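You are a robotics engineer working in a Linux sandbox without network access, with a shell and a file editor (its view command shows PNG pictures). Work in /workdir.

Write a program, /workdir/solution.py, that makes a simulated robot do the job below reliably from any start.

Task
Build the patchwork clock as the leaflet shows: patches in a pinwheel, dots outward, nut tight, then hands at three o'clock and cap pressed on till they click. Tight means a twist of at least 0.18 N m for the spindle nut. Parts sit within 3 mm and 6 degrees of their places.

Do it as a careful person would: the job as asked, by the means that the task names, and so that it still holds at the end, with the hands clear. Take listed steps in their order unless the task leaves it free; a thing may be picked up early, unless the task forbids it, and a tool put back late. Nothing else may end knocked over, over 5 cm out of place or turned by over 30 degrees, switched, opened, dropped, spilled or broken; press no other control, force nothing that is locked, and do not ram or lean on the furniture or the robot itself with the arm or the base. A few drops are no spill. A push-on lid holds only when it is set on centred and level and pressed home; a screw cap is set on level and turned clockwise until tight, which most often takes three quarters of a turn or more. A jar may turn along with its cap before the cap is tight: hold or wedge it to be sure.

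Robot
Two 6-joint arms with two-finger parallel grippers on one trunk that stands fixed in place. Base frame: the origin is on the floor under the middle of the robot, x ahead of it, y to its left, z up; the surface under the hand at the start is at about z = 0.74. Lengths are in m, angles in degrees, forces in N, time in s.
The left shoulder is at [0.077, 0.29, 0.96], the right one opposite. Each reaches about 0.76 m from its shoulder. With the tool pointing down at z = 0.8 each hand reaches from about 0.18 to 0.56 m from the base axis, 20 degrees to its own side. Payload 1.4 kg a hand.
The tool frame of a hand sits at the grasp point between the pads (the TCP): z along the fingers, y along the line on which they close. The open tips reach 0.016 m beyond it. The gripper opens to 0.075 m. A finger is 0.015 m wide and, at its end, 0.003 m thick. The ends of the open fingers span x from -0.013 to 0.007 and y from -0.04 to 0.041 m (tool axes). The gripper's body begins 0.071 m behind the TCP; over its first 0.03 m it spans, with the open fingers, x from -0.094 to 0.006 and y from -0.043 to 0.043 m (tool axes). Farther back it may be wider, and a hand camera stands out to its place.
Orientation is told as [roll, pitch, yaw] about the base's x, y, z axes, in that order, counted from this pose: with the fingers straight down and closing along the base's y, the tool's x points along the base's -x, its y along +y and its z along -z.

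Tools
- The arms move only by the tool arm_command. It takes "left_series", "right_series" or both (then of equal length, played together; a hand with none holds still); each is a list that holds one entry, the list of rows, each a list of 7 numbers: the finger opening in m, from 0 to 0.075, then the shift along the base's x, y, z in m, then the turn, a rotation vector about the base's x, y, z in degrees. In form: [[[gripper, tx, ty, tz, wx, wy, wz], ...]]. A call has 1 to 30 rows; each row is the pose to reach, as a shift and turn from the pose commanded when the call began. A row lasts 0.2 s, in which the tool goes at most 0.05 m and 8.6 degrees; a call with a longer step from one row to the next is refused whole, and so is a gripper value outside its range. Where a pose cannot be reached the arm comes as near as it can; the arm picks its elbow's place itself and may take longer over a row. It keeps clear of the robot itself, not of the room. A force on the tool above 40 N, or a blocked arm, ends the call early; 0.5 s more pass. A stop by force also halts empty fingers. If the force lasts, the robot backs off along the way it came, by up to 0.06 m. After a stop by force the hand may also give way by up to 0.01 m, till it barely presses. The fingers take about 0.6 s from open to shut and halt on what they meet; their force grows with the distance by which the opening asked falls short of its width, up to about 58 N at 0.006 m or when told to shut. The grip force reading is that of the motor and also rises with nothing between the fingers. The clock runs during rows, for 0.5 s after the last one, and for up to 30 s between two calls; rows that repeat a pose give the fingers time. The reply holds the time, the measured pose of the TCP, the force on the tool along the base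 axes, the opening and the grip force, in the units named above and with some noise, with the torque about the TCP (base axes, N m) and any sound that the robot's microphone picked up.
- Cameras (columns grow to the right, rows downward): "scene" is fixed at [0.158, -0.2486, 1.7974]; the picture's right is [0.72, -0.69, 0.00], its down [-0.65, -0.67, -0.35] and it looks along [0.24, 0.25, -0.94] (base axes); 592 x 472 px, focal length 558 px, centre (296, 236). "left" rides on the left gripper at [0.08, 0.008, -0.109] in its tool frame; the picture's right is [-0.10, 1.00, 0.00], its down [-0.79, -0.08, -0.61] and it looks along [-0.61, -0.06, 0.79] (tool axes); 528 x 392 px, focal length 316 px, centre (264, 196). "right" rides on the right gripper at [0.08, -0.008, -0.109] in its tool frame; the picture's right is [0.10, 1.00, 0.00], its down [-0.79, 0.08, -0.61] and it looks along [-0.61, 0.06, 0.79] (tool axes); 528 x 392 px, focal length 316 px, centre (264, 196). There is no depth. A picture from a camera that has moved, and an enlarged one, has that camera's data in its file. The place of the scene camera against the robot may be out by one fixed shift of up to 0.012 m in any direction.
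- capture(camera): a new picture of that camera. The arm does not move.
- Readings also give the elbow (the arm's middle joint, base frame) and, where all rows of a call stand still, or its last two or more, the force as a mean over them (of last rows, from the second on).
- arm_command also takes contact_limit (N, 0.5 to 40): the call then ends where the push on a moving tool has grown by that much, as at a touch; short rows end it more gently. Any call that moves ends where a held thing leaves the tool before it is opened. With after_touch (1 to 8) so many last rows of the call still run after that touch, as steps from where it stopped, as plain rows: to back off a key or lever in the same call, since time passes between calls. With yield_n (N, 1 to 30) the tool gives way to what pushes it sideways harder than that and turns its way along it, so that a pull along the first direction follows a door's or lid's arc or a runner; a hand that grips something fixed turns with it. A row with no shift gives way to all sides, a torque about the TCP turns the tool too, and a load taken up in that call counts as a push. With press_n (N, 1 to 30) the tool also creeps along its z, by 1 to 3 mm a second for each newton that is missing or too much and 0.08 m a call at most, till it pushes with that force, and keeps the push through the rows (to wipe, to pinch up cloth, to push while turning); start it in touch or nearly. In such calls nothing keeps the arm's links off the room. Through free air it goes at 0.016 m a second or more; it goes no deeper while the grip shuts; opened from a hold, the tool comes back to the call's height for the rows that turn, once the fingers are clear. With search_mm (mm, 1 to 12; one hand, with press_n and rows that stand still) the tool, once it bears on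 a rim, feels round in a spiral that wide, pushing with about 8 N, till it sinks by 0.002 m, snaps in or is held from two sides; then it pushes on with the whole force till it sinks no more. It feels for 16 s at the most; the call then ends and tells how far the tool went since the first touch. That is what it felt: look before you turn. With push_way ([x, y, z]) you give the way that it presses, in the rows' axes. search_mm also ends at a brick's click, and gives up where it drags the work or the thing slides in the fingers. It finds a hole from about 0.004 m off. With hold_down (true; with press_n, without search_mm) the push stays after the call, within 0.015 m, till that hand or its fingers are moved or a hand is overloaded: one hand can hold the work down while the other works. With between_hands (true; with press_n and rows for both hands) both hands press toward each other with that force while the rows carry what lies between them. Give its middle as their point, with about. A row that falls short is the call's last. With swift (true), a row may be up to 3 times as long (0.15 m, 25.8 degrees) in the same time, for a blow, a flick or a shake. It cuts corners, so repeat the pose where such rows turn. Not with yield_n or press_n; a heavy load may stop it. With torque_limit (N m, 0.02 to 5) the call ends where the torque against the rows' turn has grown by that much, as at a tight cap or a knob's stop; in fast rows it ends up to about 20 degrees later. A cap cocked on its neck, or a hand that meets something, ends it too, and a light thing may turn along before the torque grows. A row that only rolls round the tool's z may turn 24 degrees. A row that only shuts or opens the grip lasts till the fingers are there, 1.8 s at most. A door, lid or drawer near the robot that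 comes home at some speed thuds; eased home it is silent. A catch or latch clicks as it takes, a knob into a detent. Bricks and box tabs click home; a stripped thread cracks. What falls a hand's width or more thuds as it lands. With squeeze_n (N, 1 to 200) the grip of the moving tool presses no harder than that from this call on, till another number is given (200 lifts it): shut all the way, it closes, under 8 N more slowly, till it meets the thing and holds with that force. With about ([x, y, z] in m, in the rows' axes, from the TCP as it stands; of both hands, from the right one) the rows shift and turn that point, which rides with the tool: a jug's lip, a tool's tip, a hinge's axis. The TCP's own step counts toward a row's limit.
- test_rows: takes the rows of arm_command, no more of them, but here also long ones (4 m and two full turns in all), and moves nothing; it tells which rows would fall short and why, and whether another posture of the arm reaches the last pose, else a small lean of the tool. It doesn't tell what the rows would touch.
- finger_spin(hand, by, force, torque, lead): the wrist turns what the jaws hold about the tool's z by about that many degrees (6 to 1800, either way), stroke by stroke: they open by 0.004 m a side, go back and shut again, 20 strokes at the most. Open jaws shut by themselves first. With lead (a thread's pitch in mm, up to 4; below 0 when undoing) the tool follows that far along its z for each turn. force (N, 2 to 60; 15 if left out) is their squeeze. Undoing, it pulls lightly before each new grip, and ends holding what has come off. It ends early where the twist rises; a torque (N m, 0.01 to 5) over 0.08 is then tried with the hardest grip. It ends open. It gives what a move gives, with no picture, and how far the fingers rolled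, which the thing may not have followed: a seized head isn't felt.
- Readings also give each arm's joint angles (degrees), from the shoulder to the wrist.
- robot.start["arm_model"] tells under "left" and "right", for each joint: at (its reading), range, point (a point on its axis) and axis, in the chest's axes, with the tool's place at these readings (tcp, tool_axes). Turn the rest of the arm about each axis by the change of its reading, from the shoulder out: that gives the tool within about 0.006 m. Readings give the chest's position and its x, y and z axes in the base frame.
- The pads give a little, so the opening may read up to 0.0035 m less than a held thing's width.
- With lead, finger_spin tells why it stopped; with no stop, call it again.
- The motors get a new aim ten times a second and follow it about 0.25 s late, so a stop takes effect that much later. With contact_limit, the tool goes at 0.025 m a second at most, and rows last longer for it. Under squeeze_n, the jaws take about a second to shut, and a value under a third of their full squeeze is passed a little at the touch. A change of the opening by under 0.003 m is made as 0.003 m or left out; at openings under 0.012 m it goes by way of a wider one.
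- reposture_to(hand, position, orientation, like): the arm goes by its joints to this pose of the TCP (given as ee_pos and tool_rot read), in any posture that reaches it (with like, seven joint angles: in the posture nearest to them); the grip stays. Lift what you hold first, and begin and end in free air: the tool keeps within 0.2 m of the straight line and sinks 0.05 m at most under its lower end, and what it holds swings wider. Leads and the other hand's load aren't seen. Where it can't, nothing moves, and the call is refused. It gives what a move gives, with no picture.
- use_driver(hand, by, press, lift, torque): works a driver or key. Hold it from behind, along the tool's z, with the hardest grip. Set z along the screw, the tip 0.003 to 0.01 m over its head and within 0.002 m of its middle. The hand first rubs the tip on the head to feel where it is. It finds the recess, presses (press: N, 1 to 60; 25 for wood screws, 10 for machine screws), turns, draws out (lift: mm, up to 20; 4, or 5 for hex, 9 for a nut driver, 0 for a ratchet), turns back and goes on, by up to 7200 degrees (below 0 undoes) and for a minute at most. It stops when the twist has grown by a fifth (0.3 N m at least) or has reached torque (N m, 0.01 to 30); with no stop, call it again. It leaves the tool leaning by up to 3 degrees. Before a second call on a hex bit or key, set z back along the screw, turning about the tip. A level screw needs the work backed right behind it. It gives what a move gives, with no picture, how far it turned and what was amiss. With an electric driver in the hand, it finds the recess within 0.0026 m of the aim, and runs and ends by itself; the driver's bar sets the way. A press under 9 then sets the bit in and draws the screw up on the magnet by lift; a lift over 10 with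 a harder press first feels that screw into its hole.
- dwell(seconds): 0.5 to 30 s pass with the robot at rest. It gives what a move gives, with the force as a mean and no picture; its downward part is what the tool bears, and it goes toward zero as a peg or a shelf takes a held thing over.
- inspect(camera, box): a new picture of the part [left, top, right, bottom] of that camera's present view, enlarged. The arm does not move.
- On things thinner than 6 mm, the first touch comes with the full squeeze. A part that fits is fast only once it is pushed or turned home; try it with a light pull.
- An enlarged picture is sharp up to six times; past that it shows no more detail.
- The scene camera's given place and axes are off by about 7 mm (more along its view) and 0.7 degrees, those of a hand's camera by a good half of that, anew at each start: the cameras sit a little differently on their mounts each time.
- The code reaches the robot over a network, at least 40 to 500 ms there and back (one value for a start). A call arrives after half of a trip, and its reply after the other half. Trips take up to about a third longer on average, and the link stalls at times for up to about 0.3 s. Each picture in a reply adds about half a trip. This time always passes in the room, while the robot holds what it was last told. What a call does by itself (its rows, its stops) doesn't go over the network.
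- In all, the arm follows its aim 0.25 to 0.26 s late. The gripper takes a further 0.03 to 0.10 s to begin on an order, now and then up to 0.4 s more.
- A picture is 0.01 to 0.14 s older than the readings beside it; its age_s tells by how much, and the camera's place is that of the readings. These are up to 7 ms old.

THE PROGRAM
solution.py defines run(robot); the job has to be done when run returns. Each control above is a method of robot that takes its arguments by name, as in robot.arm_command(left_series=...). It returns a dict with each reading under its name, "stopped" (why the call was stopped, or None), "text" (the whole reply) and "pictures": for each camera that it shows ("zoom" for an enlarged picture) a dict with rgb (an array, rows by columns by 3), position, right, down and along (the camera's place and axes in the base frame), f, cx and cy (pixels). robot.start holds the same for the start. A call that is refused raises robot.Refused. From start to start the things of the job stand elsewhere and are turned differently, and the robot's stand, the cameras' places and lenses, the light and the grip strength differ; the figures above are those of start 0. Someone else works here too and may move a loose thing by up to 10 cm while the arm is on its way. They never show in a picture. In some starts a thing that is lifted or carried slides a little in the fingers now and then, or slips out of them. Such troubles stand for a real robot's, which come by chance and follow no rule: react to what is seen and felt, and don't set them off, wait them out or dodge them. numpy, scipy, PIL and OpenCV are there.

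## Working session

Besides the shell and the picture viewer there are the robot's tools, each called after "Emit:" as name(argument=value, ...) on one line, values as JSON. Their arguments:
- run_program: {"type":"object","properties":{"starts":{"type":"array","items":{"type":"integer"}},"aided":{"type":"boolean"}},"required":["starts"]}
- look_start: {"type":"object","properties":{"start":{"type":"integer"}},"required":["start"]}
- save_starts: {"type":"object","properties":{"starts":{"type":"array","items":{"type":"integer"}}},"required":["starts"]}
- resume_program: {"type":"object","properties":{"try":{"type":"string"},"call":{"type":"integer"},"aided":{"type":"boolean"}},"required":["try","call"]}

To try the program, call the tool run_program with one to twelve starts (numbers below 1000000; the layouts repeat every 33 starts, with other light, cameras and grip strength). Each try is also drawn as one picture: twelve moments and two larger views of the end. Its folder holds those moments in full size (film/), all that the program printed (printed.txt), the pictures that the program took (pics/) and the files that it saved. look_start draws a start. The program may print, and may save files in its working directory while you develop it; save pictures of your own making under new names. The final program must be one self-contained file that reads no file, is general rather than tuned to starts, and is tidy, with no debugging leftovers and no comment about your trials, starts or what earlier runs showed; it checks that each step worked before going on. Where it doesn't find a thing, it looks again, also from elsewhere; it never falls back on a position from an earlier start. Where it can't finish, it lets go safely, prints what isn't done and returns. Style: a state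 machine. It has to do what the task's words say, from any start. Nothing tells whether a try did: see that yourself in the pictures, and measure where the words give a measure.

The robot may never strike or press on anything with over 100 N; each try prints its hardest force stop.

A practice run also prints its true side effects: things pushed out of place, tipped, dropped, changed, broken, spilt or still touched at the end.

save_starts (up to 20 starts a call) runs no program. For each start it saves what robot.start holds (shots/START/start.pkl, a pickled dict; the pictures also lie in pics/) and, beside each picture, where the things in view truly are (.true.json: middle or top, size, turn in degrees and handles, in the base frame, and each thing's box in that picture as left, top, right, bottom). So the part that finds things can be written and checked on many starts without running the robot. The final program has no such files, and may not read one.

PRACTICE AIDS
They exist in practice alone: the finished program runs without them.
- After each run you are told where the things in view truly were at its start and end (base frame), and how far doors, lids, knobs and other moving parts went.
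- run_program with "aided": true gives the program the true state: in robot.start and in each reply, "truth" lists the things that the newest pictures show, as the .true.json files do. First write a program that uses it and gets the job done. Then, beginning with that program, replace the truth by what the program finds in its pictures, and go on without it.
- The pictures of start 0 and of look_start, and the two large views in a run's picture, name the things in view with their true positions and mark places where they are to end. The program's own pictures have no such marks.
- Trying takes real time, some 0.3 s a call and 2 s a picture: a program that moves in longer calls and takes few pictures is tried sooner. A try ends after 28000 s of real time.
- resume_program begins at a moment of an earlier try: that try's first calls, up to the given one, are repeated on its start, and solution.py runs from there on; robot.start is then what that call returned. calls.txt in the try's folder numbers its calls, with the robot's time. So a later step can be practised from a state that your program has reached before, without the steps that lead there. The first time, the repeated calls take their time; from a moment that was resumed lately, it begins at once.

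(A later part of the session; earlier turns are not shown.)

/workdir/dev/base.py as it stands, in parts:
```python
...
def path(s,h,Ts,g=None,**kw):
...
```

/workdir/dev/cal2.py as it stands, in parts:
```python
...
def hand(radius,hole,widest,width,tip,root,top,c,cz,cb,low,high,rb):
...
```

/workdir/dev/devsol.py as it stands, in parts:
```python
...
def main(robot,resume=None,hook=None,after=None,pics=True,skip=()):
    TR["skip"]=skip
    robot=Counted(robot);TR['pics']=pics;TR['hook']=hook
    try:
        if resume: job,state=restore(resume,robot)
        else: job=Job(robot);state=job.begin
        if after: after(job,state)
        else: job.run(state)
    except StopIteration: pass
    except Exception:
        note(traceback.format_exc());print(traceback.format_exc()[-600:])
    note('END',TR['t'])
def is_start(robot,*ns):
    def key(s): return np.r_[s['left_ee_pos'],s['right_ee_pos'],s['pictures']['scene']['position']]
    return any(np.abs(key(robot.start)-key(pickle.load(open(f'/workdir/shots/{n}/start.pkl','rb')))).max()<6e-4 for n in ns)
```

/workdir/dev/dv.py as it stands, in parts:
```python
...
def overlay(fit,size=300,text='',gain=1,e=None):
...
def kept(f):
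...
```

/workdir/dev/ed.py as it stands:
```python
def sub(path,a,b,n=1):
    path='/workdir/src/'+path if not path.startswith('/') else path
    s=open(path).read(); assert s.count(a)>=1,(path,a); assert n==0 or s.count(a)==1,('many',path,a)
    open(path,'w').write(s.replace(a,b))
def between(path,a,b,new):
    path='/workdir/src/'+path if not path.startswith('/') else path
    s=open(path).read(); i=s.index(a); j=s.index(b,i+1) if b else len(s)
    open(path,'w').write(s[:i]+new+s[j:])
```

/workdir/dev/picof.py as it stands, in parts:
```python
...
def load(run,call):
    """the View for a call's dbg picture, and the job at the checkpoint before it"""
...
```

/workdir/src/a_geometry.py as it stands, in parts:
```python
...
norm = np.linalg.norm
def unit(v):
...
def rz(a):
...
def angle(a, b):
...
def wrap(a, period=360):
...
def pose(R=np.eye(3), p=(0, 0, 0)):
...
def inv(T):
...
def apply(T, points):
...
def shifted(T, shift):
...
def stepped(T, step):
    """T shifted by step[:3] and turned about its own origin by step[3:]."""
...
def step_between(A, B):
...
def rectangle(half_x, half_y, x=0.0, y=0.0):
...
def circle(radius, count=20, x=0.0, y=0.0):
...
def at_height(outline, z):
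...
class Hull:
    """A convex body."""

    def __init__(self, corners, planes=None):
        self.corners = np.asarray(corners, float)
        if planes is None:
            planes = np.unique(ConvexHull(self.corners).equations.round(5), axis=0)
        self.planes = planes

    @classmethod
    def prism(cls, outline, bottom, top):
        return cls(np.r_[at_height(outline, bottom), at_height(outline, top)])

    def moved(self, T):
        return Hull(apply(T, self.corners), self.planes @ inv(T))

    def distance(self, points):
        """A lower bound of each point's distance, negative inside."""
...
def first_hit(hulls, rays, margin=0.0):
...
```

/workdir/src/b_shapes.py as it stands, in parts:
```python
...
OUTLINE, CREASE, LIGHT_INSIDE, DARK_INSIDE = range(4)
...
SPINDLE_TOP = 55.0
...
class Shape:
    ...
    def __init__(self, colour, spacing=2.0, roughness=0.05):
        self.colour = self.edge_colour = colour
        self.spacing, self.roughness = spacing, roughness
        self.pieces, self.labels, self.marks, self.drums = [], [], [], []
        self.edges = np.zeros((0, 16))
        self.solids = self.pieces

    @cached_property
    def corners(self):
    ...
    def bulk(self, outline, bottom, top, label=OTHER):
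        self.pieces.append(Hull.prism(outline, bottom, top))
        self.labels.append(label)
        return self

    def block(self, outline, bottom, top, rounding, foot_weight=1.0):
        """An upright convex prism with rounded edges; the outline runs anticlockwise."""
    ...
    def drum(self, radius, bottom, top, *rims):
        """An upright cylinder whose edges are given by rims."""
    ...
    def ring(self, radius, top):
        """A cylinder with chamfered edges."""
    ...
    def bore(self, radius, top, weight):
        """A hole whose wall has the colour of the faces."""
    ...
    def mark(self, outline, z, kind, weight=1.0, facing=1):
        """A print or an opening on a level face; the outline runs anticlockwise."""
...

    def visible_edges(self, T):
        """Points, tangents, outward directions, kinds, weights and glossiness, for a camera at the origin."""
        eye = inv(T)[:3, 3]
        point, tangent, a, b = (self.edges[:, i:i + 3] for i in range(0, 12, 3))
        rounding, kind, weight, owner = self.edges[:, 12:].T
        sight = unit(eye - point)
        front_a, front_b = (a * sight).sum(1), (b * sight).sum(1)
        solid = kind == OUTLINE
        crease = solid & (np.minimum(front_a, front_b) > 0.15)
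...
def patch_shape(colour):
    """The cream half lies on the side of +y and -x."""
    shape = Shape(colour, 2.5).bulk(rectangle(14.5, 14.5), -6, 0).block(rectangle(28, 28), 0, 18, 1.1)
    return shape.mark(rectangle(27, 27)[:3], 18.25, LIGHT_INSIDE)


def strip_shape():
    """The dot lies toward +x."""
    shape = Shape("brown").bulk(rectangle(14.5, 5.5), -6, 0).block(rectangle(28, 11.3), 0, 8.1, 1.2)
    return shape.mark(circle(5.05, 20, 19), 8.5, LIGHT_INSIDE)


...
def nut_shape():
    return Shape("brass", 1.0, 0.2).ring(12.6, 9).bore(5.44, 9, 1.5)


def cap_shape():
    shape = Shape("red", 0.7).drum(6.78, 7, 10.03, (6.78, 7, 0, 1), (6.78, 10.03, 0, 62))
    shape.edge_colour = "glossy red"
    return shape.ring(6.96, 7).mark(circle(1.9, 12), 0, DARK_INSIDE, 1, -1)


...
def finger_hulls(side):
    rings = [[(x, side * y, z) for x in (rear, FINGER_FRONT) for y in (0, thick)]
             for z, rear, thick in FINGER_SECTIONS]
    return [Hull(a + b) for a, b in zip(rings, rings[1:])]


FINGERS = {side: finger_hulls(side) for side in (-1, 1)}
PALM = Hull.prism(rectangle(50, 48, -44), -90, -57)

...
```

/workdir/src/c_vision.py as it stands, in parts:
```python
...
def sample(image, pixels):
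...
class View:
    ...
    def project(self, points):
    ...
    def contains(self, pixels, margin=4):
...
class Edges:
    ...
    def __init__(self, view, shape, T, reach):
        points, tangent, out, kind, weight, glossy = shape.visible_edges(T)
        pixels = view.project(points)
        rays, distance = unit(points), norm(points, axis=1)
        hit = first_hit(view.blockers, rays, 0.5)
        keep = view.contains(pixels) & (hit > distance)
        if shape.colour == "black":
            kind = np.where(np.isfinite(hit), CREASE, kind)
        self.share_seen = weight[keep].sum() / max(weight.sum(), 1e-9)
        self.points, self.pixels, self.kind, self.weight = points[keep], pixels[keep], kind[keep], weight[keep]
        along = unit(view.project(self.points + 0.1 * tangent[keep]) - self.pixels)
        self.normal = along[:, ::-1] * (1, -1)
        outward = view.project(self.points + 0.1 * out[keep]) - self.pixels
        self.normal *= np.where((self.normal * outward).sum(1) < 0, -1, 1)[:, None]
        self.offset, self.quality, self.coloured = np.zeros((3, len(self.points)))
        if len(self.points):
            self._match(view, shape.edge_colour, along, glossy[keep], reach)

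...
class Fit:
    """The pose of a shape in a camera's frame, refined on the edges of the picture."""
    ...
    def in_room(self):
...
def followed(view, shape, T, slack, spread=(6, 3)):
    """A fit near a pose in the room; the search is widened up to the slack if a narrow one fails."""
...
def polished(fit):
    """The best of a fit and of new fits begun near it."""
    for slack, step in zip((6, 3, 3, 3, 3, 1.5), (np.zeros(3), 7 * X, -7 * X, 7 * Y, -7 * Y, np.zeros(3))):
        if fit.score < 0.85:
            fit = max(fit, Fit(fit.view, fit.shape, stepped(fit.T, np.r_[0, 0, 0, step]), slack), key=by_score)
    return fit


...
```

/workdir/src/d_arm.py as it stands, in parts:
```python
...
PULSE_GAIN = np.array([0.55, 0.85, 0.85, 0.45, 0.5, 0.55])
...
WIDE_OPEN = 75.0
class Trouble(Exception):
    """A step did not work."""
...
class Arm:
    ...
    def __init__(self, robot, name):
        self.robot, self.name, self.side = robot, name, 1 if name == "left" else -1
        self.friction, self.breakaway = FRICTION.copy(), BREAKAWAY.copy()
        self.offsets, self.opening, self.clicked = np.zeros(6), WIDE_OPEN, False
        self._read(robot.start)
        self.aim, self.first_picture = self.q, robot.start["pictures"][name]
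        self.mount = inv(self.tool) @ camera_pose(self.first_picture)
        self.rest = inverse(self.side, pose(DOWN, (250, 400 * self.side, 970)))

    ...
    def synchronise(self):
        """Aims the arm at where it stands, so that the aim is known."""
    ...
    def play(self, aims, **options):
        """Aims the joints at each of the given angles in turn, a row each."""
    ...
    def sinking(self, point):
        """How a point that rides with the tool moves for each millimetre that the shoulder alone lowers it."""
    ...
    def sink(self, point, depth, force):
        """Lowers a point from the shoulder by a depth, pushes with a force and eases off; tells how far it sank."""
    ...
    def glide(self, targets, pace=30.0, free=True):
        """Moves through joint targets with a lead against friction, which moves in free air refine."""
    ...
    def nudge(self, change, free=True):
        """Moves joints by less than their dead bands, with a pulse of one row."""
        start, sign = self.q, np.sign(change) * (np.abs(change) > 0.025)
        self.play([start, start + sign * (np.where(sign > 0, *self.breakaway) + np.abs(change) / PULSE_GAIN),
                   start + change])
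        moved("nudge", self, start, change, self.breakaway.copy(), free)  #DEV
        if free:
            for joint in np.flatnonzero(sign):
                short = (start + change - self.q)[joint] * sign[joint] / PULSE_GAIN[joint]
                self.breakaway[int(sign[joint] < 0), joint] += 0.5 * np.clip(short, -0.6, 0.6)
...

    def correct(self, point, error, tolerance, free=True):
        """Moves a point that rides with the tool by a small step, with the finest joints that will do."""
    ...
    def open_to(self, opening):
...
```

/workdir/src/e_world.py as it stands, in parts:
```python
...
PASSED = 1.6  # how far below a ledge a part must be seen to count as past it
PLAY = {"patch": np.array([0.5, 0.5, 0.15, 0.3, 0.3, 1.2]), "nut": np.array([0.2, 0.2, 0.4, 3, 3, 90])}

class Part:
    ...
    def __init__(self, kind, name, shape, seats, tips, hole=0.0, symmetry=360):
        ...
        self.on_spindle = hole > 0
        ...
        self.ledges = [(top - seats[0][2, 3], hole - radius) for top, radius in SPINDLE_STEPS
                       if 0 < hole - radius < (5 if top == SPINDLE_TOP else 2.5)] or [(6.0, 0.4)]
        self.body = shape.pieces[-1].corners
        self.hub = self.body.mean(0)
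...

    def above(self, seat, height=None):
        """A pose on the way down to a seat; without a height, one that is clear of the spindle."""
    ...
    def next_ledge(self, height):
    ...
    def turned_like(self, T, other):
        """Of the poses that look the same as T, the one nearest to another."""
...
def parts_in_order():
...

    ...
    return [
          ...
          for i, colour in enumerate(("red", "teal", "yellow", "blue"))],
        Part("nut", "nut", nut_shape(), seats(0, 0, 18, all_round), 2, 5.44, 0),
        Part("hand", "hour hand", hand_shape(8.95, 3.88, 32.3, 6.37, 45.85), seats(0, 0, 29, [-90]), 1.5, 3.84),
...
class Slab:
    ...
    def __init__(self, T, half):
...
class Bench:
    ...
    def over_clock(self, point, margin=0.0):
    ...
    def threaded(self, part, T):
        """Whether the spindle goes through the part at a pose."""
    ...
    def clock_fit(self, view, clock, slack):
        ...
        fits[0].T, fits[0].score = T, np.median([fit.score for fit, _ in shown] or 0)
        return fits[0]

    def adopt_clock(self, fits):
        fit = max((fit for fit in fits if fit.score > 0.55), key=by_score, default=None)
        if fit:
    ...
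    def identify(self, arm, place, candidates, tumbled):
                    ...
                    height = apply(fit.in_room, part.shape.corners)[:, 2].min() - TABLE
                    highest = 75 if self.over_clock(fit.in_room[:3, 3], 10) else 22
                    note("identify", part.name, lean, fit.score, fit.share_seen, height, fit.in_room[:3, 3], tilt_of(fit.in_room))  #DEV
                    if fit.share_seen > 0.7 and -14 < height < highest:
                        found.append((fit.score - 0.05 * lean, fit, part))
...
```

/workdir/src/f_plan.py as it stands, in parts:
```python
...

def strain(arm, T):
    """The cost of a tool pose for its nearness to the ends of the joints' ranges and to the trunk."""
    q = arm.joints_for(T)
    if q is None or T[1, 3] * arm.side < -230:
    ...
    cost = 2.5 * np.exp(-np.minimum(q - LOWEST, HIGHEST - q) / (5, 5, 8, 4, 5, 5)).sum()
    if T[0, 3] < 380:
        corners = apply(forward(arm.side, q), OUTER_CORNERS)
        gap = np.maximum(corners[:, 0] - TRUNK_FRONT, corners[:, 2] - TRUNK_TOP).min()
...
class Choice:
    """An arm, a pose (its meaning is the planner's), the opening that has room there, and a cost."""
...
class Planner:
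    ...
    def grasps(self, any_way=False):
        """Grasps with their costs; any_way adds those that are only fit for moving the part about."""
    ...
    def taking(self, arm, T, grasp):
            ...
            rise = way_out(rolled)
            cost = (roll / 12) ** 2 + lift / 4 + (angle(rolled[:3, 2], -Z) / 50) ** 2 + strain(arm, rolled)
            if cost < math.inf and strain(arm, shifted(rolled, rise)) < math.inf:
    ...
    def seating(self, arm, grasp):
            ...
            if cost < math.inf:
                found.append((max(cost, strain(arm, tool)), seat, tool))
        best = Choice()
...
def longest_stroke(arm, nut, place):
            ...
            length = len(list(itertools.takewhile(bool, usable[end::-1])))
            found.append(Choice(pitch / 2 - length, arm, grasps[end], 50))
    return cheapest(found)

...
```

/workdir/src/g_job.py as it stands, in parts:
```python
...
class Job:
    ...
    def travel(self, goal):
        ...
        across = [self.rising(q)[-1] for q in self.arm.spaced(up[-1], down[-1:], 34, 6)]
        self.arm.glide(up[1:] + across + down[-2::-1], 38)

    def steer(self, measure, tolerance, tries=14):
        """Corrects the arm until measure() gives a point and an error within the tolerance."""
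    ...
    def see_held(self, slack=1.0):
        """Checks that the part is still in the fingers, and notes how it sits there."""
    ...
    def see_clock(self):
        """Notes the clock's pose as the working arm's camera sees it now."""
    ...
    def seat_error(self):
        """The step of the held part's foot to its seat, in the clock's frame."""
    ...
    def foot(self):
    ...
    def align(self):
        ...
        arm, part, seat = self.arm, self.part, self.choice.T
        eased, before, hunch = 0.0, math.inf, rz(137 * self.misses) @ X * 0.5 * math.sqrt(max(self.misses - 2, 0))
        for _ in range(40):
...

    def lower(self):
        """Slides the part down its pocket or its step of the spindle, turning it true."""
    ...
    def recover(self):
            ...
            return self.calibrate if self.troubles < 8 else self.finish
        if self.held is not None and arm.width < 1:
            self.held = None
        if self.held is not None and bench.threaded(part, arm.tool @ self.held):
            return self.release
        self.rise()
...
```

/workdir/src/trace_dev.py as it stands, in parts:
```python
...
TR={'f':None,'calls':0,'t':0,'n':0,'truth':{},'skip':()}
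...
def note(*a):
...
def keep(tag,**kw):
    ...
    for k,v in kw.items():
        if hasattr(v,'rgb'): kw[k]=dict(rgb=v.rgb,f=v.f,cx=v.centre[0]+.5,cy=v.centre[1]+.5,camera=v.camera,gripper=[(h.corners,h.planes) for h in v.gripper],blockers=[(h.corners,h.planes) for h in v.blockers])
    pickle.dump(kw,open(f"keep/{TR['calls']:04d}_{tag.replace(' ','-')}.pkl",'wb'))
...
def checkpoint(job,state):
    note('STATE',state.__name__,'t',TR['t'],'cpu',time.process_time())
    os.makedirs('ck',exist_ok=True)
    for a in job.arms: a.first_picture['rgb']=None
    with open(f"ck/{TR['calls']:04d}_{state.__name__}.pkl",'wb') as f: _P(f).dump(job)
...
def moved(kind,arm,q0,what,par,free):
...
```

View /workdir/dev/m1.png

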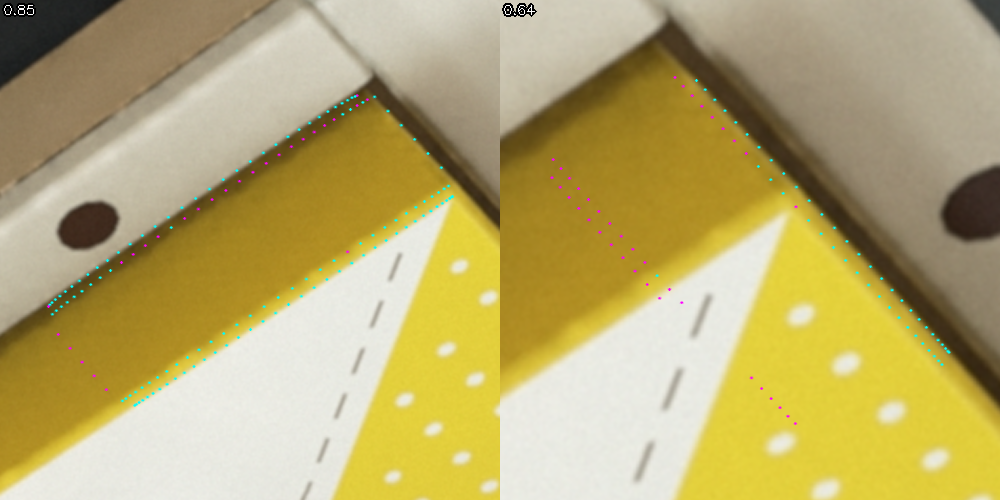

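```bash
cd /workdir/dev && cat > e2.py <<'EOF'
from ed import *
# black parts against the black gripper
sub('c_vision.py','''        hit = first_hit(view.blockers, rays, 0.5)
        keep = view.contains(pixels) & (hit > distance)
        if shape.colour == "black":
            kind = np.where(np.isfinite(hit), CREASE, kind)
''','''        keep = view.contains(pixels) & (first_hit(view.blockers, rays, 0.5) > distance)
        if shape.colour == "black":
            kind = np.where(np.isfinite(first_hit(view.gripper, rays, 0.5)), CREASE, kind)
''')
# print direction
sub('b_shapes.py','''        self.solids = self.pieces
''','''        self.solids = self.pieces
        self.outline_symmetry, self.face, self.printed = 360, None, None
''')
sub('b_shapes.py','''    def visible_edges(self, T):''','''    def light_print(self, outline, z, outline_symmetry):
        """A print on the top face, which alone tells the shape from itself turned by an angle."""
        across = [np.arange(2.5 - half, half - 2, 1.7) for half in self.corners.max(0)[:2]]
        self.outline_symmetry, self.face = outline_symmetry, at_height(np.array(list(itertools.product(*across))), z)
        self.printed = Hull.prism(outline, z - 1, z + 1).distance(self.face) < 0
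        return self.mark(outline, z, LIGHT_INSIDE)

    def visible_edges(self, T):''')
sub('b_shapes.py','shape.mark(rectangle(27, 27)[:3], 18.25, LIGHT_INSIDE)','shape.light_print(rectangle(27, 27)[:3], 18.25, 90)')
sub('b_shapes.py','shape.mark(circle(5.05, 20, 19), 8.5, LIGHT_INSIDE)','shape.light_print(circle(5.05, 20, 19), 8.5, 180)')
sub('b_shapes.py','ring(12.6, 9).bore(5.44, 9, 1.5)','ring(12.8, 9).bore(5.53, 9, 1.5)')
sub('c_vision.py','''    return fit


def fused(''','''    if fit.shape.outline_symmetry < 360:
        poses = [fit.T @ pose(rz(yaw)) for yaw in range(0, 360, fit.shape.outline_symmetry)]
        agreement = np.array([print_agreement(fit.view, fit.shape, T) for T in poses])
        if agreement.max() > max(agreement[0], 0) + 0.25:
            note("  print turned", agreement)  #DEV
            return Fit(fit.view, fit.shape, poses[agreement.argmax()], 3)
    return fit


def print_agreement(view, shape, T):
    """The correlation of the picture's lightness with a shape's light print at a pose."""
    points = apply(T, shape.face)
    pixels = view.project(points)
    seen = view.contains(pixels) & (first_hit(view.blockers, unit(points), 1) > norm(points, axis=1))
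    if seen.sum() < 20 or unit(points.mean(0)) @ T[:3, 2] > -0.15:
        return 0.0
    colours = sample(view.image, pixels[None])[0][seen]
    covariance = np.cov(2 * colours.min(1) - colours.max(1), shape.printed[seen])
    return covariance[0, 1] / math.sqrt((covariance[0, 0] + 50) * (covariance[1, 1] + 0.005))


def fused(''')
# nut seen edge-on
sub('e_world.py','''                    highest = 75 if self.over_clock(fit.in_room[:3, 3], 10) else 22
''','''                    highest = 62 + 25 * self.threaded(part, fit.in_room) if self.over_clock(fit.in_room[:3, 3], 10) else 22
                    edge_on = part.kind == "nut" and abs(unit(fit.T[:3, 3]) @ fit.T[:3, 2]) < 0.2
''')
sub('e_world.py','if fit.share_seen > 0.7 and -14 < height < highest:','if fit.share_seen > 0.7 and -14 < height < highest and not edge_on:')
EOF
python3 e2.py && cat > e1.py <<'EOF'
from dv import *
from e_world import *
import collections
P={p.name:p for p in parts_in_order()}
R=collections.defaultdict(list)
for fn in sorted(glob.glob('/workdir/runs/027_*/keep/*seated*.pkl')):
    d=kept(fn);v=d['view'];n=fn.split('seated-')[1][:-4].replace('-',' ');p=P[n]
    T0=d['clock']@d['seat']
    f=polished(followed(v,p.shape,T0,4,(4,4)))
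    e=step_between(inv(v.camera)@T0,p.turned_like(f.T,inv(v.camera)@T0));s=unit(f.T[:3,3])
    ag=[print_agreement(v,p.shape,f.T@pose(rz(a))) for a in range(0,360,p.shape.outline_symmetry)] if p.shape.face is not None else [0,0]
    row=[f.score,e[:3]@s,norm(np.cross(s,e[:3])),norm(e[3:]),ag[0],max(ag[1:])]
    if norm(e[:3])>4 or norm(e[3:])>5: print(fn[14:],np.array(row))
    else: R[p.kind if p.kind!='hand' else n].append(row)
for k,r in R.items(): r=np.array(r);print(k,len(r),'mean',r.mean(0),'sd',r.std(0),'min',r.min(0)[[0,4]],'max',r.max(0)[5])
EOF
python3 e1.py
```

```text
027_start1/keep/0641_seated-yellow-patch.pkl [  0.95  -0.62   0.21 179.88   0.94   0.01]
027_start13/keep/0750_seated-minute-hand.pkl [ 0.81 -6.37  0.84  3.36  0.    0.  ]
027_start13/keep/0802_seated-centre-square.pkl [0.84 4.83 0.57 3.43 0.   0.  ]
027_start13/keep/0805_seated-minute-hand.pkl [0.89 6.38 0.38 5.1  0.   0.  ]
027_start24/keep/0433_seated-nut.pkl [ 0.83 -7.58  6.25  1.01  0.    0.  ]
027_start5/keep/0684_seated-yellow-patch.pkl [ 0.73 -7.94  0.95  8.39  0.94  0.01]
027_start5/keep/0688_seated-yellow-patch.pkl [ 0.79 -5.79  1.8   8.37  0.94  0.01]
027_start5/keep/0691_seated-yellow-patch.pkl [ 0.66 -6.48  1.88  3.48  0.95  0.02]
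027_start5/keep/0694_seated-yellow-patch.pkl [ 0.91 -5.5   1.52  8.49  0.94  0.01]
027_start5/keep/0698_seated-yellow-patch.pkl [ 0.82 -3.3   5.06  8.71  0.95  0.04]
027_start5/keep/0701_seated-yellow-patch.pkl [ 0.93 -1.61  5.62  8.69  0.94  0.02]
027_start5/keep/0704_seated-yellow-patch.pkl [ 0.83 -4.22  4.15  8.82  0.94  0.03]
027_start8/keep/0752_seated-teal-patch.pkl [ 0.92 -0.81  0.03 89.57  0.92  0.01]
027_start9/keep/0344_seated-nut.pkl [ 0.84 -7.57  5.87  1.1   0.    0.  ]
027_start9/keep/0687_seated-minute-hand.pkl [ 0.83 -8.45  0.8   3.5   0.    0.  ]
027_start9/keep/0747_seated-minute-hand.pkl [ 0.82 -4.54  1.18  0.77  0.    0.  ]
027_start9/keep/0754_seated-minute-hand.pkl [0.88 3.58 2.07 8.98 0.   0.  ]
square 13 mean [0.88 0.59 0.68 1.25 0.   0.  ] sd [0.05 0.29 0.18 0.34 0.   0.  ] min [0.75 0.  ] max 0.0
strip 32 mean [ 0.91 -0.26  0.24  0.66  0.94 -0.07] sd [0.04 0.36 0.13 0.46 0.01 0.03] min [0.76 0.88] max -0.016962860407613228
patch 31 mean [ 0.86 -0.83  0.33  0.59  0.93  0.01] sd [0.07 0.55 0.39 0.86 0.01 0.01] min [0.62 0.9 ] max 0.07280703017243176
nut 6 mean [ 0.83 -0.26  0.13  0.81  0.    0.  ] sd [0.02 0.66 0.07 0.32 0.   0.  ] min [0.79 0.  ] max 0.0
hour hand 10 mean [ 0.79 -0.06  0.12  0.78  0.    0.  ] sd [0.03 0.51 0.13 0.2  0.   0.  ] min [0.74 0.  ] max 0.0
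cap 5 mean [ 0.94 -0.94  0.06  0.25  0.    0.  ] sd [0.01 0.13 0.03 0.06 0.   0.  ] min [0.92 0.  ] max 0.0
minute hand 6 mean [0.83 0.65 0.28 0.72 0.   0.  ] sd [0.04 0.78 0.41 0.68 0.   0.  ] min [0.79 0.  ] max 0.0
```

```bash
cd /workdir/dev && cat > e3.py <<'EOF'
from dv import *
from e_world import *
P={p.name:p for p in parts_in_order()}
out=[]
for fn in ['027_start13/keep/0750','027_start9/keep/0687','027_start13/keep/0805']:
    d=kept('/workdir/runs/'+fn+'_seated-minute-hand.pkl');v=d['view'];p=P['minute hand']
    T0=d['clock']@d['seat']
    f=polished(followed(v,p.shape,T0,4,(4,4)));g=followed(v,p.shape,T0,.7,(1,1))
    print(step_between(inv(v.camera)@T0,g.T),g.score,f.score,np.sqrt(np.diag(np.linalg.inv(f.information))))
    out.append(np.vstack([overlay(f,520,gain=.6),overlay(g,520,gain=.6)]))
cv2.imwrite('m1.png',np.hstack(out)[...,::-1])
EOF
python3 e3.py
```

```text
[-0.08 -0.01 -0.1   0.06 -0.03 -0.58] 0.7962431733801867 0.8139213627682258 [0.08 0.16 0.78 0.37 0.53 0.55]
[ 0.    0.14 -0.72  0.08 -0.03  0.12] 0.7586433335423606 0.8255881513321688 [0.07 0.14 0.78 0.34 0.46 0.5 ]
[ 0.03 -0.01  0.24  0.1   0.43 -0.18] 0.8098964667441789 0.8906308484481602 [0.09 0.27 1.67 0.65 0.55 0.46]
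```

View /workdir/dev/m1.png

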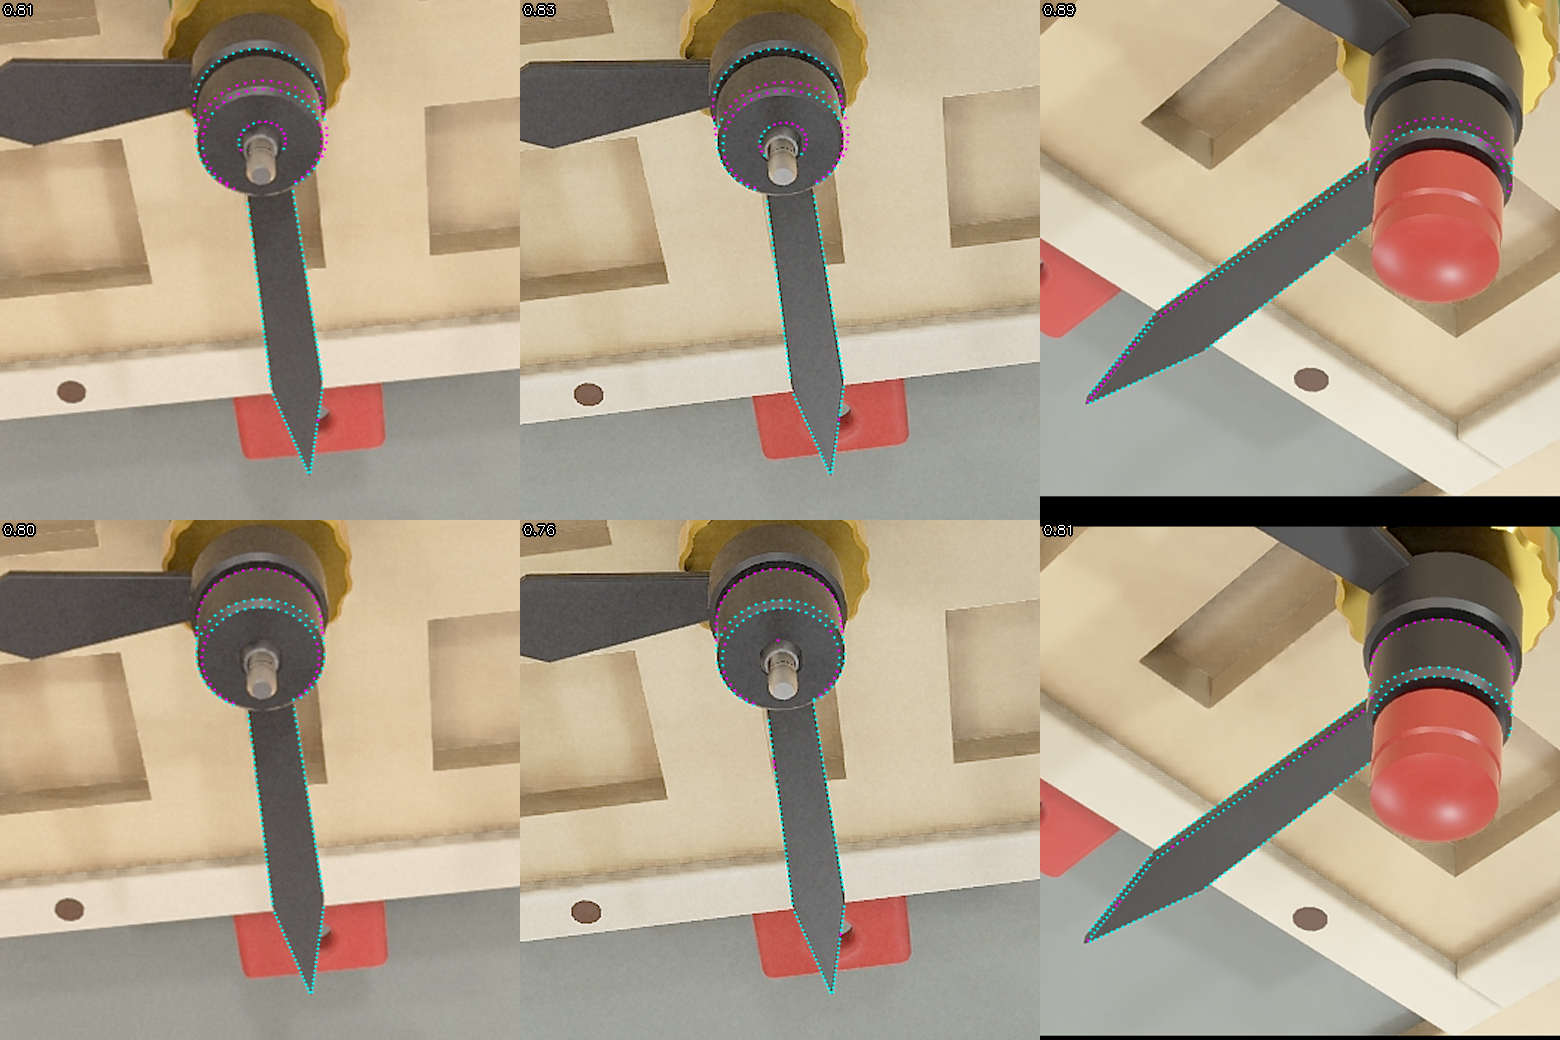

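```bash
cd /workdir/dev && cat > e2.py <<'EOF'
from ed import *
sub('a_geometry.py','''    def __init__(self, corners, planes=None):
        self.corners = np.asarray(corners, float)
''','''    def __init__(self, corners, planes=None, black=False):
        self.corners, self.black = np.asarray(corners, float), black
''')
sub('a_geometry.py','''    def prism(cls, outline, bottom, top):
        return cls(np.r_[at_height(outline, bottom), at_height(outline, top)])
''','''    def prism(cls, outline, bottom, top, black=False):
        return cls(np.r_[at_height(outline, bottom), at_height(outline, top)], black=black)
''')
sub('a_geometry.py','self.planes @ inv(T))','self.planes @ inv(T), self.black)')
sub('b_shapes.py','self.pieces.append(Hull.prism(outline, bottom, top))','self.pieces.append(Hull.prism(outline, bottom, top, self.colour == "black"))')
sub('b_shapes.py','[Hull(a + b) for a','[Hull(a + b, black=True) for a')
sub('b_shapes.py','-90, -57)','-90, -57, black=True)')
sub('c_vision.py','''            kind = np.where(np.isfinite(first_hit(view.gripper, rays, 0.5)), CREASE, kind)
''','''            on_black = np.isfinite(first_hit([hull for hull in view.blockers if hull.black], rays, 0.5))
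            kind = np.where(on_black, CREASE, kind)
''')
sub('c_vision.py','''            fit = max(fit, Fit(fit.view, fit.shape, stepped(fit.T, np.r_[0, 0, 0, step]), slack), key=by_score)
''','''            other = Fit(fit.view, fit.shape, stepped(fit.T, np.r_[0, 0, 0, step]), slack)
            fit = other if other.score > fit.score + 0.03 else fit
''')
sub('b_shapes.py','drum(6.78, 7, 10.03, (6.78, 7, 0, 1), (6.78, 10.03, 0, 62))','drum(6.8, 7, 10.05, (6.8, 7, 0, 1), (6.8, 10.05, 0, 62))')
sub('b_shapes.py','shape.ring(6.96, 7)','shape.ring(6.99, 7)')
sub('b_shapes.py','block(rectangle(28, 28), 0, 18, 1.1)','block(rectangle(28.05, 28.05), 0, 18, 1.1)')
sub('e_world.py','all_round), 2, 5.44, 0)','all_round), 2, 5.53, 0)')
sub('e_world.py','''                       if 0 < hole - radius < (5 if top == SPINDLE_TOP else 2.5)] or [(6.0, 0.4)]
''','''                       if 0 < hole - radius < (5 if top == SPINDLE_TOP else 2.5)] or POCKET_LEDGES[kind]
''')
sub('e_world.py','''PLAY = {''','''POCKET_LEDGES = {"strip": [(6.0, 0.4)], "patch": [(8.4, 1.2), (6.0, 0.4)]}
PLAY = {''')
# nudges that meet resistance
sub('d_arm.py','''        self.offsets, self.opening, self.clicked = np.zeros(6), WIDE_OPEN, False
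''','''        self.offsets, self.boost, self.opening, self.clicked = np.zeros(6), np.zeros(6), WIDE_OPEN, False
''')
between('d_arm.py','''        self.play([start, start + sign * (np.where''','''        moved("nudge"''','''        boost = np.maximum(self.boost * sign, 0) * (not free)
        pulse = np.where(sign > 0, *self.breakaway) + boost + np.abs(change) / PULSE_GAIN
        self.play([start, start + sign * pulse, start + change])
        self.boost = sign * np.minimum(boost + 0.3, 1.2) * ((self.q - start) * sign < 0.3 * np.abs(change))
''')
sub('g_job.py','''        self.arm.glide(up[1:] + across + down[-2::-1], 38)
''','''        self.arm.glide(up[1:] + across + down[-2::-1], 38)
        self.arm.synchronise()
''')
sub('f_plan.py','''def strain(arm, T):
    """The cost of a tool pose for its nearness to the ends of the joints' ranges and to the trunk."""
''','''def strain(arm, T, fine=False):
    """The cost of a tool pose for its nearness to the joints' limits and the trunk; fine work needs a bent elbow."""
''')
sub('f_plan.py','''    if T[0, 3] < 380:
''','''    cost += fine * 1.8 * math.exp((38 - q[2]) / 9)
    if T[0, 3] < 380:
''')
sub('f_plan.py','** 2 + strain(arm, rolled)','** 2 + strain(arm, rolled, True)')
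sub('f_plan.py','max(cost, strain(arm, tool))','max(cost, strain(arm, tool, True))')
sub('f_plan.py','''            found.append(Choice(pitch / 2 - length, arm, grasps[end], 50))
''','''            cost = pitch / 2 - length + 4 * strain(arm, shifted(grasps[end], place), True)
            found.append(Choice(cost, arm, grasps[end], 50))
''')
sub('/workdir/src/trace_dev.py',"gripper=[(h.corners,h.planes) for h in v.gripper],blockers=[(h.corners,h.planes) for h in v.blockers]","gripper=[(h.corners,h.planes,h.black) for h in v.gripper],blockers=[(h.corners,h.planes,h.black) for h in v.blockers]")
EOF
python3 e2.py; cd ..; python3 - <<'EOF'
import json
for t in json.load(open('/workdir/shots/0/pics/000_scene.true.json'))[:30]:
    if any(k in t['name'] for k in('square','nut','clock')): print(t)
EOF
dev/tr 027_start5 640 712 'STATE|plan|seat |insert|TROUBLE|RESULT|TEXT|lower' 140 | tail -42
```

```text
[641] STATE align t 743.90
[641] seat [6.49 5.12 -73.73 -1.01 -0.36 -1.05] ledge 6.00 gap 67.73 aside 1.88 F [-1.8 1.1 -2.]
[643] seat [3.37 7.65 -26.74 0.45 -0.33 0.64] ledge 6.00 gap 20.74 aside 1.86 F [3.2 -1.8 0.6]
[646] seat [-3.83 1.37 -12.3 -0.26 0.79 -0.06] ledge 6.00 gap 6.30 aside 3.47 F [-0.2 1.3 -0.6]
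[648] seat [-1.52 1.92 -11.1 -0.05 0.47 -0.11] ledge 6.00 gap 5.10 aside 1.20 F [-2.7 1.1 -0.2]
[650] seat [-0.74 1.09 -10.69 -0.23 0.36 -0.17] ledge 6.00 gap 4.69 aside 0.31 F [-0.1 0.2 -0.8]
[652] seat [-0.64 0.35 -8.48 -0.49 0.25 -0.2] ledge 6.00 gap 2.48 aside 0.37 F [-0.9 0.7 0.5]
[652] STATE insert t 754.50
[658] insert [0.34 -1.51 -5.71 -3.17 -0.01 -0.08] gap -0.29 depth 0.00 sight [-0.09 -0.74 -0.67]
[658] STATE align t 760.70
[658] seat [0.34 -1.51 -5.71 -3.17 -0.01 -0.08] ledge 6.00 gap -0.29 aside 1.47 F [-0.5 -0.2 1.1]
[661] seat [-1.68 -1.05 -7.15 -0.66 -0.77 0.06] ledge 6.00 gap 1.15 aside 1.76 F [1.6 -0.6 -0.1]
[663] seat [-1.12 -0.39 -7.33 -0.47 -0.91 0.11] ledge 6.00 gap 1.33 aside 0.87 F [-1.3 0.3 0.2]
[665] seat [-1.06 -0.2 -7.35 -0.41 -0.94 0.09] ledge 6.00 gap 1.35 aside 0.69 F [-2.2 0.2 -1.1]
[667] seat [-0.97 -0.02 -7.4 -0.37 -0.97 0.08] ledge 6.00 gap 1.40 aside 0.50 F [0.6 -0.1 -0.5]
[667] STATE insert t 768.10
[673] insert [-0.44 -3.14 -3.81 -8.16 -0.79 0.45] gap -2.19 depth 0.00 sight [-0.11 -0.76 -0.64]
[673] STATE align t 774.30
[673] seat [-0.44 -3.14 -3.81 -8.16 -0.79 0.45] ledge 6.00 gap -2.19 aside 3.02 F [-3.3 2.1 0.4]
[673] STATE lower t 774.30
[673] lower [-0.44 -3.14 -3.81 -8.16 -0.79 0.45]
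[678] lower [-0.45 -3.31 -3.96 -8.22 -0.8 0.45]
[678] STATE release t 779.20
[684] RESULT yellow patch False 0.73 0.74 [0.96 5.25 5.96 8.33 -0.93 -0.14]
[685] STATE choose t 786.40
[685] STATE plan t 786.40
[688] RESULT yellow patch False 0.79 1.00 [-0.22 3.43 4.99 8.36 -0. -0.42]
[691] RESULT yellow patch False 0.66 0.66 [-0.02 1.53 6.57 3.42 -0.49 -0.45]
[694] RESULT yellow patch False 0.91 0.99 [-0.05 3.28 4.66 8.48 0.1 -0.41]
[698] RESULT yellow patch False 0.82 0.70 [0.02 2.99 5.25 8.7 -0.38 -0.2]
[701] RESULT yellow patch False 0.93 1.00 [-0.09 3.2 4.89 8.68 0.06 -0.34]
[704] RESULT yellow patch False 0.83 0.96 [-0.31 3.28 4.91 8.82 -0.13 -0.26]
[704] plan left 0.32 open 72.00 [-0. 0.5 25.3] q [-38.4 57.04 62.75 63.36 6.39 -53.81] pitch 0.00
[704] STATE approach t 822.30
[707] STATE pick t 833.90Traceback (most recent call last):
  File "<stdin>", line 2, in <module>
KeyError: slice(None, 30, None)
```

```bash
cd /workdir/dev && cat > bias.py <<'EOF'
import sys,glob,re,collections,numpy as np
np.set_printoptions(precision=2,suppress=True,linewidth=200)
def vec(s): return [np.array(x.split(),float) for x in re.findall(r'\[([-\d. e]+)\]',s)[1:]]
R=collections.defaultdict(list);M=collections.defaultdict(list)
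for r in sys.argv[1:]:
  for f in sorted(glob.glob(f'/workdir/runs/{r}_*/trace.txt')):
    part=sight=low=None
    for l in open(f):
        if ' PART ' in l: part=re.sub(r' \d+','',l.split('PART ')[1].strip());part='patch' if 'patch' in part else part;low=None
        elif '  seat ' in l: ledge=float(l.split('ledge')[1].split()[0])
        elif '  insert' in l:
            sight=vec(l)[1];g=float(l.split('gap')[1].split()[0]);M[part,ledge].append(g)
        elif '  lower' in l or ('  click' in l and 'True' in l): low=vec(l)[0]
        elif 'RESULT' in l and 'True' in l and low is not None and sight is not None:
            h=sight[:2]/np.linalg.norm(sight[:2]);R[part].append([low[:2]@h,low[0]*h[1]-low[1]*h[0],low[2],low[5]]);low=None
print('final error: along sight, across, z, yaw')
for k,r in R.items(): r=np.array(r);print(k,len(r),np.median(r,0),r.std(0))
for k,g in M.items(): g=np.array(g);print(k,len(g),'missed',(g>-1.6).sum(),np.sort(g[g>-1.6])[:24])
EOF
python3 bias.py 027
```

```text
final error: along sight, across, z, yaw
centre square 12 [ 0.09 -0.71 -0.26  0.02] [0.42 0.49 0.16 0.44]
strip 32 [ 0.01 -0.03 -0.52  0.01] [0.34 0.32 0.57 0.33]
patch 31 [ 0.21  0.08 -0.94 -0.08] [0.28 0.23 0.42 0.25]
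hour hand 2 [ 0.53 -0.29  0.09 -0.17] [0.77 0.11 0.3  0.65]
minute hand 3 [ 0.06 -0.13 -0.08 -0.4 ] [0.38 0.31 0.15 0.42]
cap 3 [0.21 0.1  0.18 0.  ] [0.25 0.55 0.25 0.  ]
('centre square', 55.0) 10 missed 0 []
('centre square', 39.0) 11 missed 0 []
('strip', 6.0) 28 missed 0 []
('patch', 6.0) 40 missed 12 [-0.29  2.61  2.66  2.66  2.68  2.68  2.68  2.69  2.69  2.77  2.79  2.82]
('nut', 37.0) 8 missed 0 []
('nut', 21.0) 8 missed 0 []
('nut', 10.5) 18 missed 18 [-1.23 -0.85 -0.84 -0.84 -0.53 -0.49 -0.25 -0.24 -0.24 -0.19 -0.15 -0.08 -0.03  0.04  0.06  0.08  0.21  0.23]
('centre square', 28.5) 13 missed 2 [-0.51 -0.3 ]
('hour hand', 26.0) 3 missed 0 []
('hour hand', 20.0) 4 missed 0 []
('hour hand', 10.0) 3 missed 0 []
('minute hand', 16.0) 5 missed 0 []
('minute hand', 10.0) 3 missed 0 []
('cap', 6.0) 3 missed 0 []
```

```bash
cd /workdir/dev && cat > e2.py <<'EOF'
from ed import *
between('g_job.py','''        eased, before, hunch =''','''    def lower(self):''','''        hover, eased, caught, before = 1.5, 0.0, 0, math.inf
        hunch = rz(137 * self.misses) @ X * 0.5 * math.sqrt(max(self.misses - 2, 0))
        for _ in range(40):
            error = self.seat_error()
            self.ledge, play = part.next_ledge(-error[2])
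            gap, drift = -error[2] - self.ledge, arm.sinking(self.foot()) @ self.clock[:3, :3] * (1, 1, 0)

            def way_to(gap):
                lead = drift * min(gap + play - 0.3, hover + 1.5)
                return error[:3] + (part.above(seat, self.ledge + gap) - seat)[:3, 3] - lead + hunch

            aside, far = norm(way_to(gap)), max(gap - hover - 1.5, 0)
            note("  seat", error, "ledge", self.ledge, "gap", gap, "aside", aside, "F", arm.force)  #DEV
            if norm(error[3:5]) > 9:
                raise Trouble(f"the {part.name} has turned in the fingers")
            if gap < -PASSED:
                return self.lower
            allowed = 0.25 + play / 3 + eased + 0.15 * far
            aligned = aside < allowed and np.abs(error[3:]).max() < 1.1 + allowed
            if aligned and not far or part.kind == "nut" and -error[2] < part.ledges[-1][0] - 0.7:
                return self.insert
            eased += 0.04 * (not far)
            caught, before = (caught + 1) * (abs(aside - before) < 0.1 * aside), aside
            if caught > 1 and not far:
                hover = min(max(hover, gap) + 0.6, 3.5)
            error[:3] = way_to(max(0.3 * gap if aligned else gap + 1.2 * (caught > 0 and far > 0), hover))
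            slack, tilt = 0.6 * allowed, 0.7 if gap > 6 else 1.2
            arm.correct(self.foot(), (error.reshape(2, 3) @ self.clock[:3, :3].T).ravel(),
                        np.array([slack, slack, 0.9 + far / 6, tilt, tilt, 0.8]), gap > 0.5 and caught < 2)
            if caught or gap < 0.5:
                self.see_held()
            self.see_clock()
        raise Trouble(f"the {part.name} does not come into line with its seat")

    def insert(self):
        """Lets the part sink past the ledge; if it lands on it, that tells the error of its seen depth."""
        part, gap = self.part, -self.seat_error()[2] - self.ledge
        if self.arm.sink(self.foot(), max(gap, 1), 2) < gap + PASSED + 0.7:
            self.arm.sink(self.foot(), 0, 5 if part.on_spindle else 3)
        self.see_held()
        self.see_clock()
        gap = -self.seat_error()[2] - self.ledge
        note("  insert", self.seat_error(), "gap", gap, "depth", self.depth_error, "sight", self.sight() @ self.bench.clock[:3, :3])  #DEV
        if part.kind == "nut" and self.ledge + gap < part.ledges[-1][0] + (1 if self.misses else -0.6):
            return self.screw
        if gap > -PASSED:
            self.misses += 1
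            self.depth_error -= 0.7 * np.clip(gap, -2, 2) / self.sight()[2] * part.on_spindle
            if self.misses > 9:
                raise Trouble(f"the {part.name} does not go in")
        return self.align

''')
sub('g_job.py','''        if self.held is not None and arm.width < 1:
            self.held = None
''','''        if self.held is not None and arm.width < 1:
            self.held = None
            arm.open_to(self.choice.opening)
''')
EOF
python3 e2.py; cd ..; python3 - <<'EOF'
import json
d=json.load(open('/workdir/shots/0/pics/000_scene.true.json'))
print(d.keys())
for t in d[[k for k in d if isinstance(d[k],list)][0]]:
    if any(k in t['name'] for k in('square','nut','clock')): print(t)
    else: print(t['name'],end='; ')
EOF
```

```text
dict_keys(['time_s', 'things'])
{'name': 'clock board', 'centre': [0.452, 0.096, 0.782], 'size': [0.164, 0.188, 0.085], 'yaw': -92.0, 'tilt': 0, 'foot_top_z': [0.74, 0.825], 'box': [218, 163, 332, 271]}
{'name': 'clock patch', 'centre': [0.357, 0.254, 0.756], 'size': [0.056, 0.056, 0.024], 'yaw': 99.0, 'tilt': 18, 'foot_top_z': [0.735, 0.778], 'box': [173, 190, 210, 212]}
{'name': 'clock patch', 'centre': [0.391, 0.432, 0.755], 'size': [0.056, 0.056, 0.024], 'yaw': 138.0, 'tilt': 11, 'foot_top_z': [0.736, 0.775], 'box': [134, 133, 163, 143]}
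{'name': 'clock patch', 'centre': [0.544, 0.248, 0.758], 'size': [0.056, 0.056, 0.024], 'yaw': 166.0, 'tilt': 0, 'foot_top_z': [0.746, 0.77], 'box': [247, 121, 278, 156]}
{'name': 'clock patch', 'centre': [0.52, 0.409, 0.758], 'size': [0.056, 0.056, 0.024], 'yaw': -87.0, 'tilt': 0, 'foot_top_z': [0.746, 0.77], 'box': [204, 84, 216, 97]}
hour strip; hour strip; hour strip; hour strip; {'name': 'centre square', 'centre': [0.49, -0.089, 0.755], 'size': [0.023, 0.023, 0.018], 'yaw': -135.0, 'tilt': 0, 'foot_top_z': [0.746, 0.764], 'box': [352, 256, 364, 270]}
{'name': 'spindle nut', 'centre': [0.46, -0.13, 0.75], 'size': [0.026, 0.026, 0.009], 'yaw': 180.0, 'tilt': 0, 'foot_top_z': [0.746, 0.755], 'box': [356, 281, 369, 295]}
hour hand; {'name': 'minute hand', 'centre': [0.347, -0.19, 0.752], 'size': [0.016, 0.076, 0.009], 'yaw': 90.0, 'tilt': 12, 'foot_top_z': [0.74, 0.764], 'box': [331, 335, 360, 366]}
spindle cap; patch board; {'name': 'clock parts board', 'centre': [0.48, -0.13, 0.746], 'size': [0.23, 0.23, 0.013], 'yaw': -90.0, 'tilt': 0, 'foot_top_z': [0.74, 0.753], 'box': [286, 206, 452, 366]}
```

```bash
cd /workdir/dev && cat > e2.py <<'EOF'
from ed import *
sub('/workdir/src/trace_dev.py','''    os.makedirs('ck',exist_ok=True)
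''','''    t=TR['truth']
    if job.part is not None and job.part.kind=='nut' and all(k in t for k in('clock board','centre square','spindle nut')):
        note('  TRUE square',float((t['centre square']['yaw']-t['clock board']['yaw']+45)%90-45),'clock',t['clock board']['yaw'],'nut',t['spindle nut']['foot_top_z'][0]*1000-770,t['spindle nut']['yaw'])
    os.makedirs('ck',exist_ok=True)
''')
sub('/workdir/dev/devsol.py','''    note('END',TR['t'])
''','''    note('END',TR['t'])
    try: verdict(robot.capture(camera='scene').get('truth'))
    except Exception: note(traceback.format_exc())
def verdict(truth):
    if not truth: return
    c=[t for t in truth if t['name']=='clock board'][0];R=rz(c['yaw']+90);o=np.array(c['centre'])*1000-R@(12,0,0);o[2]=0
    out=[];bad=[];k=0;n=0
    for t in truth:
        p=R.T@(np.array(t['centre'])*1000-o);y=t['yaw']-c['yaw'];nm=t['name']
        if nm=='clock patch': w=rz(-90*k)@(40.5,40.5,776);y=wrap(y+90*k);k+=1
        elif nm=='hour strip': a=90*round(math.atan2(p[1],p[0])/DEG/90);w=rz(a)@(40.5,0,771);y=wrap(y-a)
        elif nm=='centre square': w=(0,0,779);y=wrap(y,90)
        elif nm=='spindle nut': w=(0,0,792.5);y=0
        elif nm=='hour hand': w=(0,-18.5,803.5);y=wrap(y)
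        elif nm=='minute hand': w=(30,0,813.5);y=wrap(y)
        elif nm=='spindle cap': w=(0,0,825);y=0
        else: continue
        n+=1;d=norm(p-w);tl=min(t['tilt'],180-t['tilt']);s=f"{nm.split()[-1]} {d:.1f}/{y:.0f}/{tl}";out.append(s)
        if d>2.8 or abs(y)>5.5 or tl>5.5: bad.append(s)
    note('VERDICT','OK' if n==13 and not bad else f'BAD seen {n} {bad}');note('  truth',' '.join(out))
''')
EOF
python3 e2.py; cat st.py; cd ..; cat > solution.py <<'EOF'
import sys; sys.path.insert(0,'/workdir/dev')
from devsol import *
import time
T0=time.time()
def hook(job,state):
    if job.troubles>=10 or time.time()-T0>3000: raise StopIteration
def run(robot):
    main(robot,hook=hook)
EOF
python3 -c "import solution"; nproc; df -h /workdir | tail -1; du -sh runs
```

```text
import sys,glob,re,collections
tot=collections.Counter();cnt=collections.Counter()
for d in sorted(glob.glob(f'/workdir/runs/{sys.argv[1]}_*')):
    L=open(d+'/trace.txt').read().split('\n');part='-';last=None;per=collections.OrderedDict();tr=[]
    for l in L:
        m=re.match(r'\[(\d+)\] (STATE|PART|END|TROUBLE) (.*)',l)
        if not m: continue
        n=int(m[1])
        if m[2]=='PART': part=m[3].rsplit(' ',1)[0];continue
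        if m[2]=='TROUBLE': tr.append(f'{n}:{last[1]}');continue
        if last:
            k=part if last[1]!='release' else last[2]
            per.setdefault(last[2],[last[0],0])[1]+=n-last[0];kind=last[2].split()[0] if 'strip' in last[2] else last[2].split()[-1];tot[kind,last[1]]+=n-last[0]
        last=(n,m[3].split()[0],part)
    for p in per: cnt[p.split()[0] if 'strip' in p else p.split()[-1]]+=1
    print(d.split('_')[-1][5:],' '.join(f"{(p[:2]+p[-1]) if 'strip' in p else p[:3]}@{a}+{c}" for p,(a,c) in per.items()),'|',' '.join(tr))
for k in cnt: print(k,cnt[k],{s:round(v/cnt[k]) for (kk,s),v in tot.items() if kk==k and v>cnt[k]/2})
2
/dev/vda        252G   11G   71G  13% /
8.9G	runs
```

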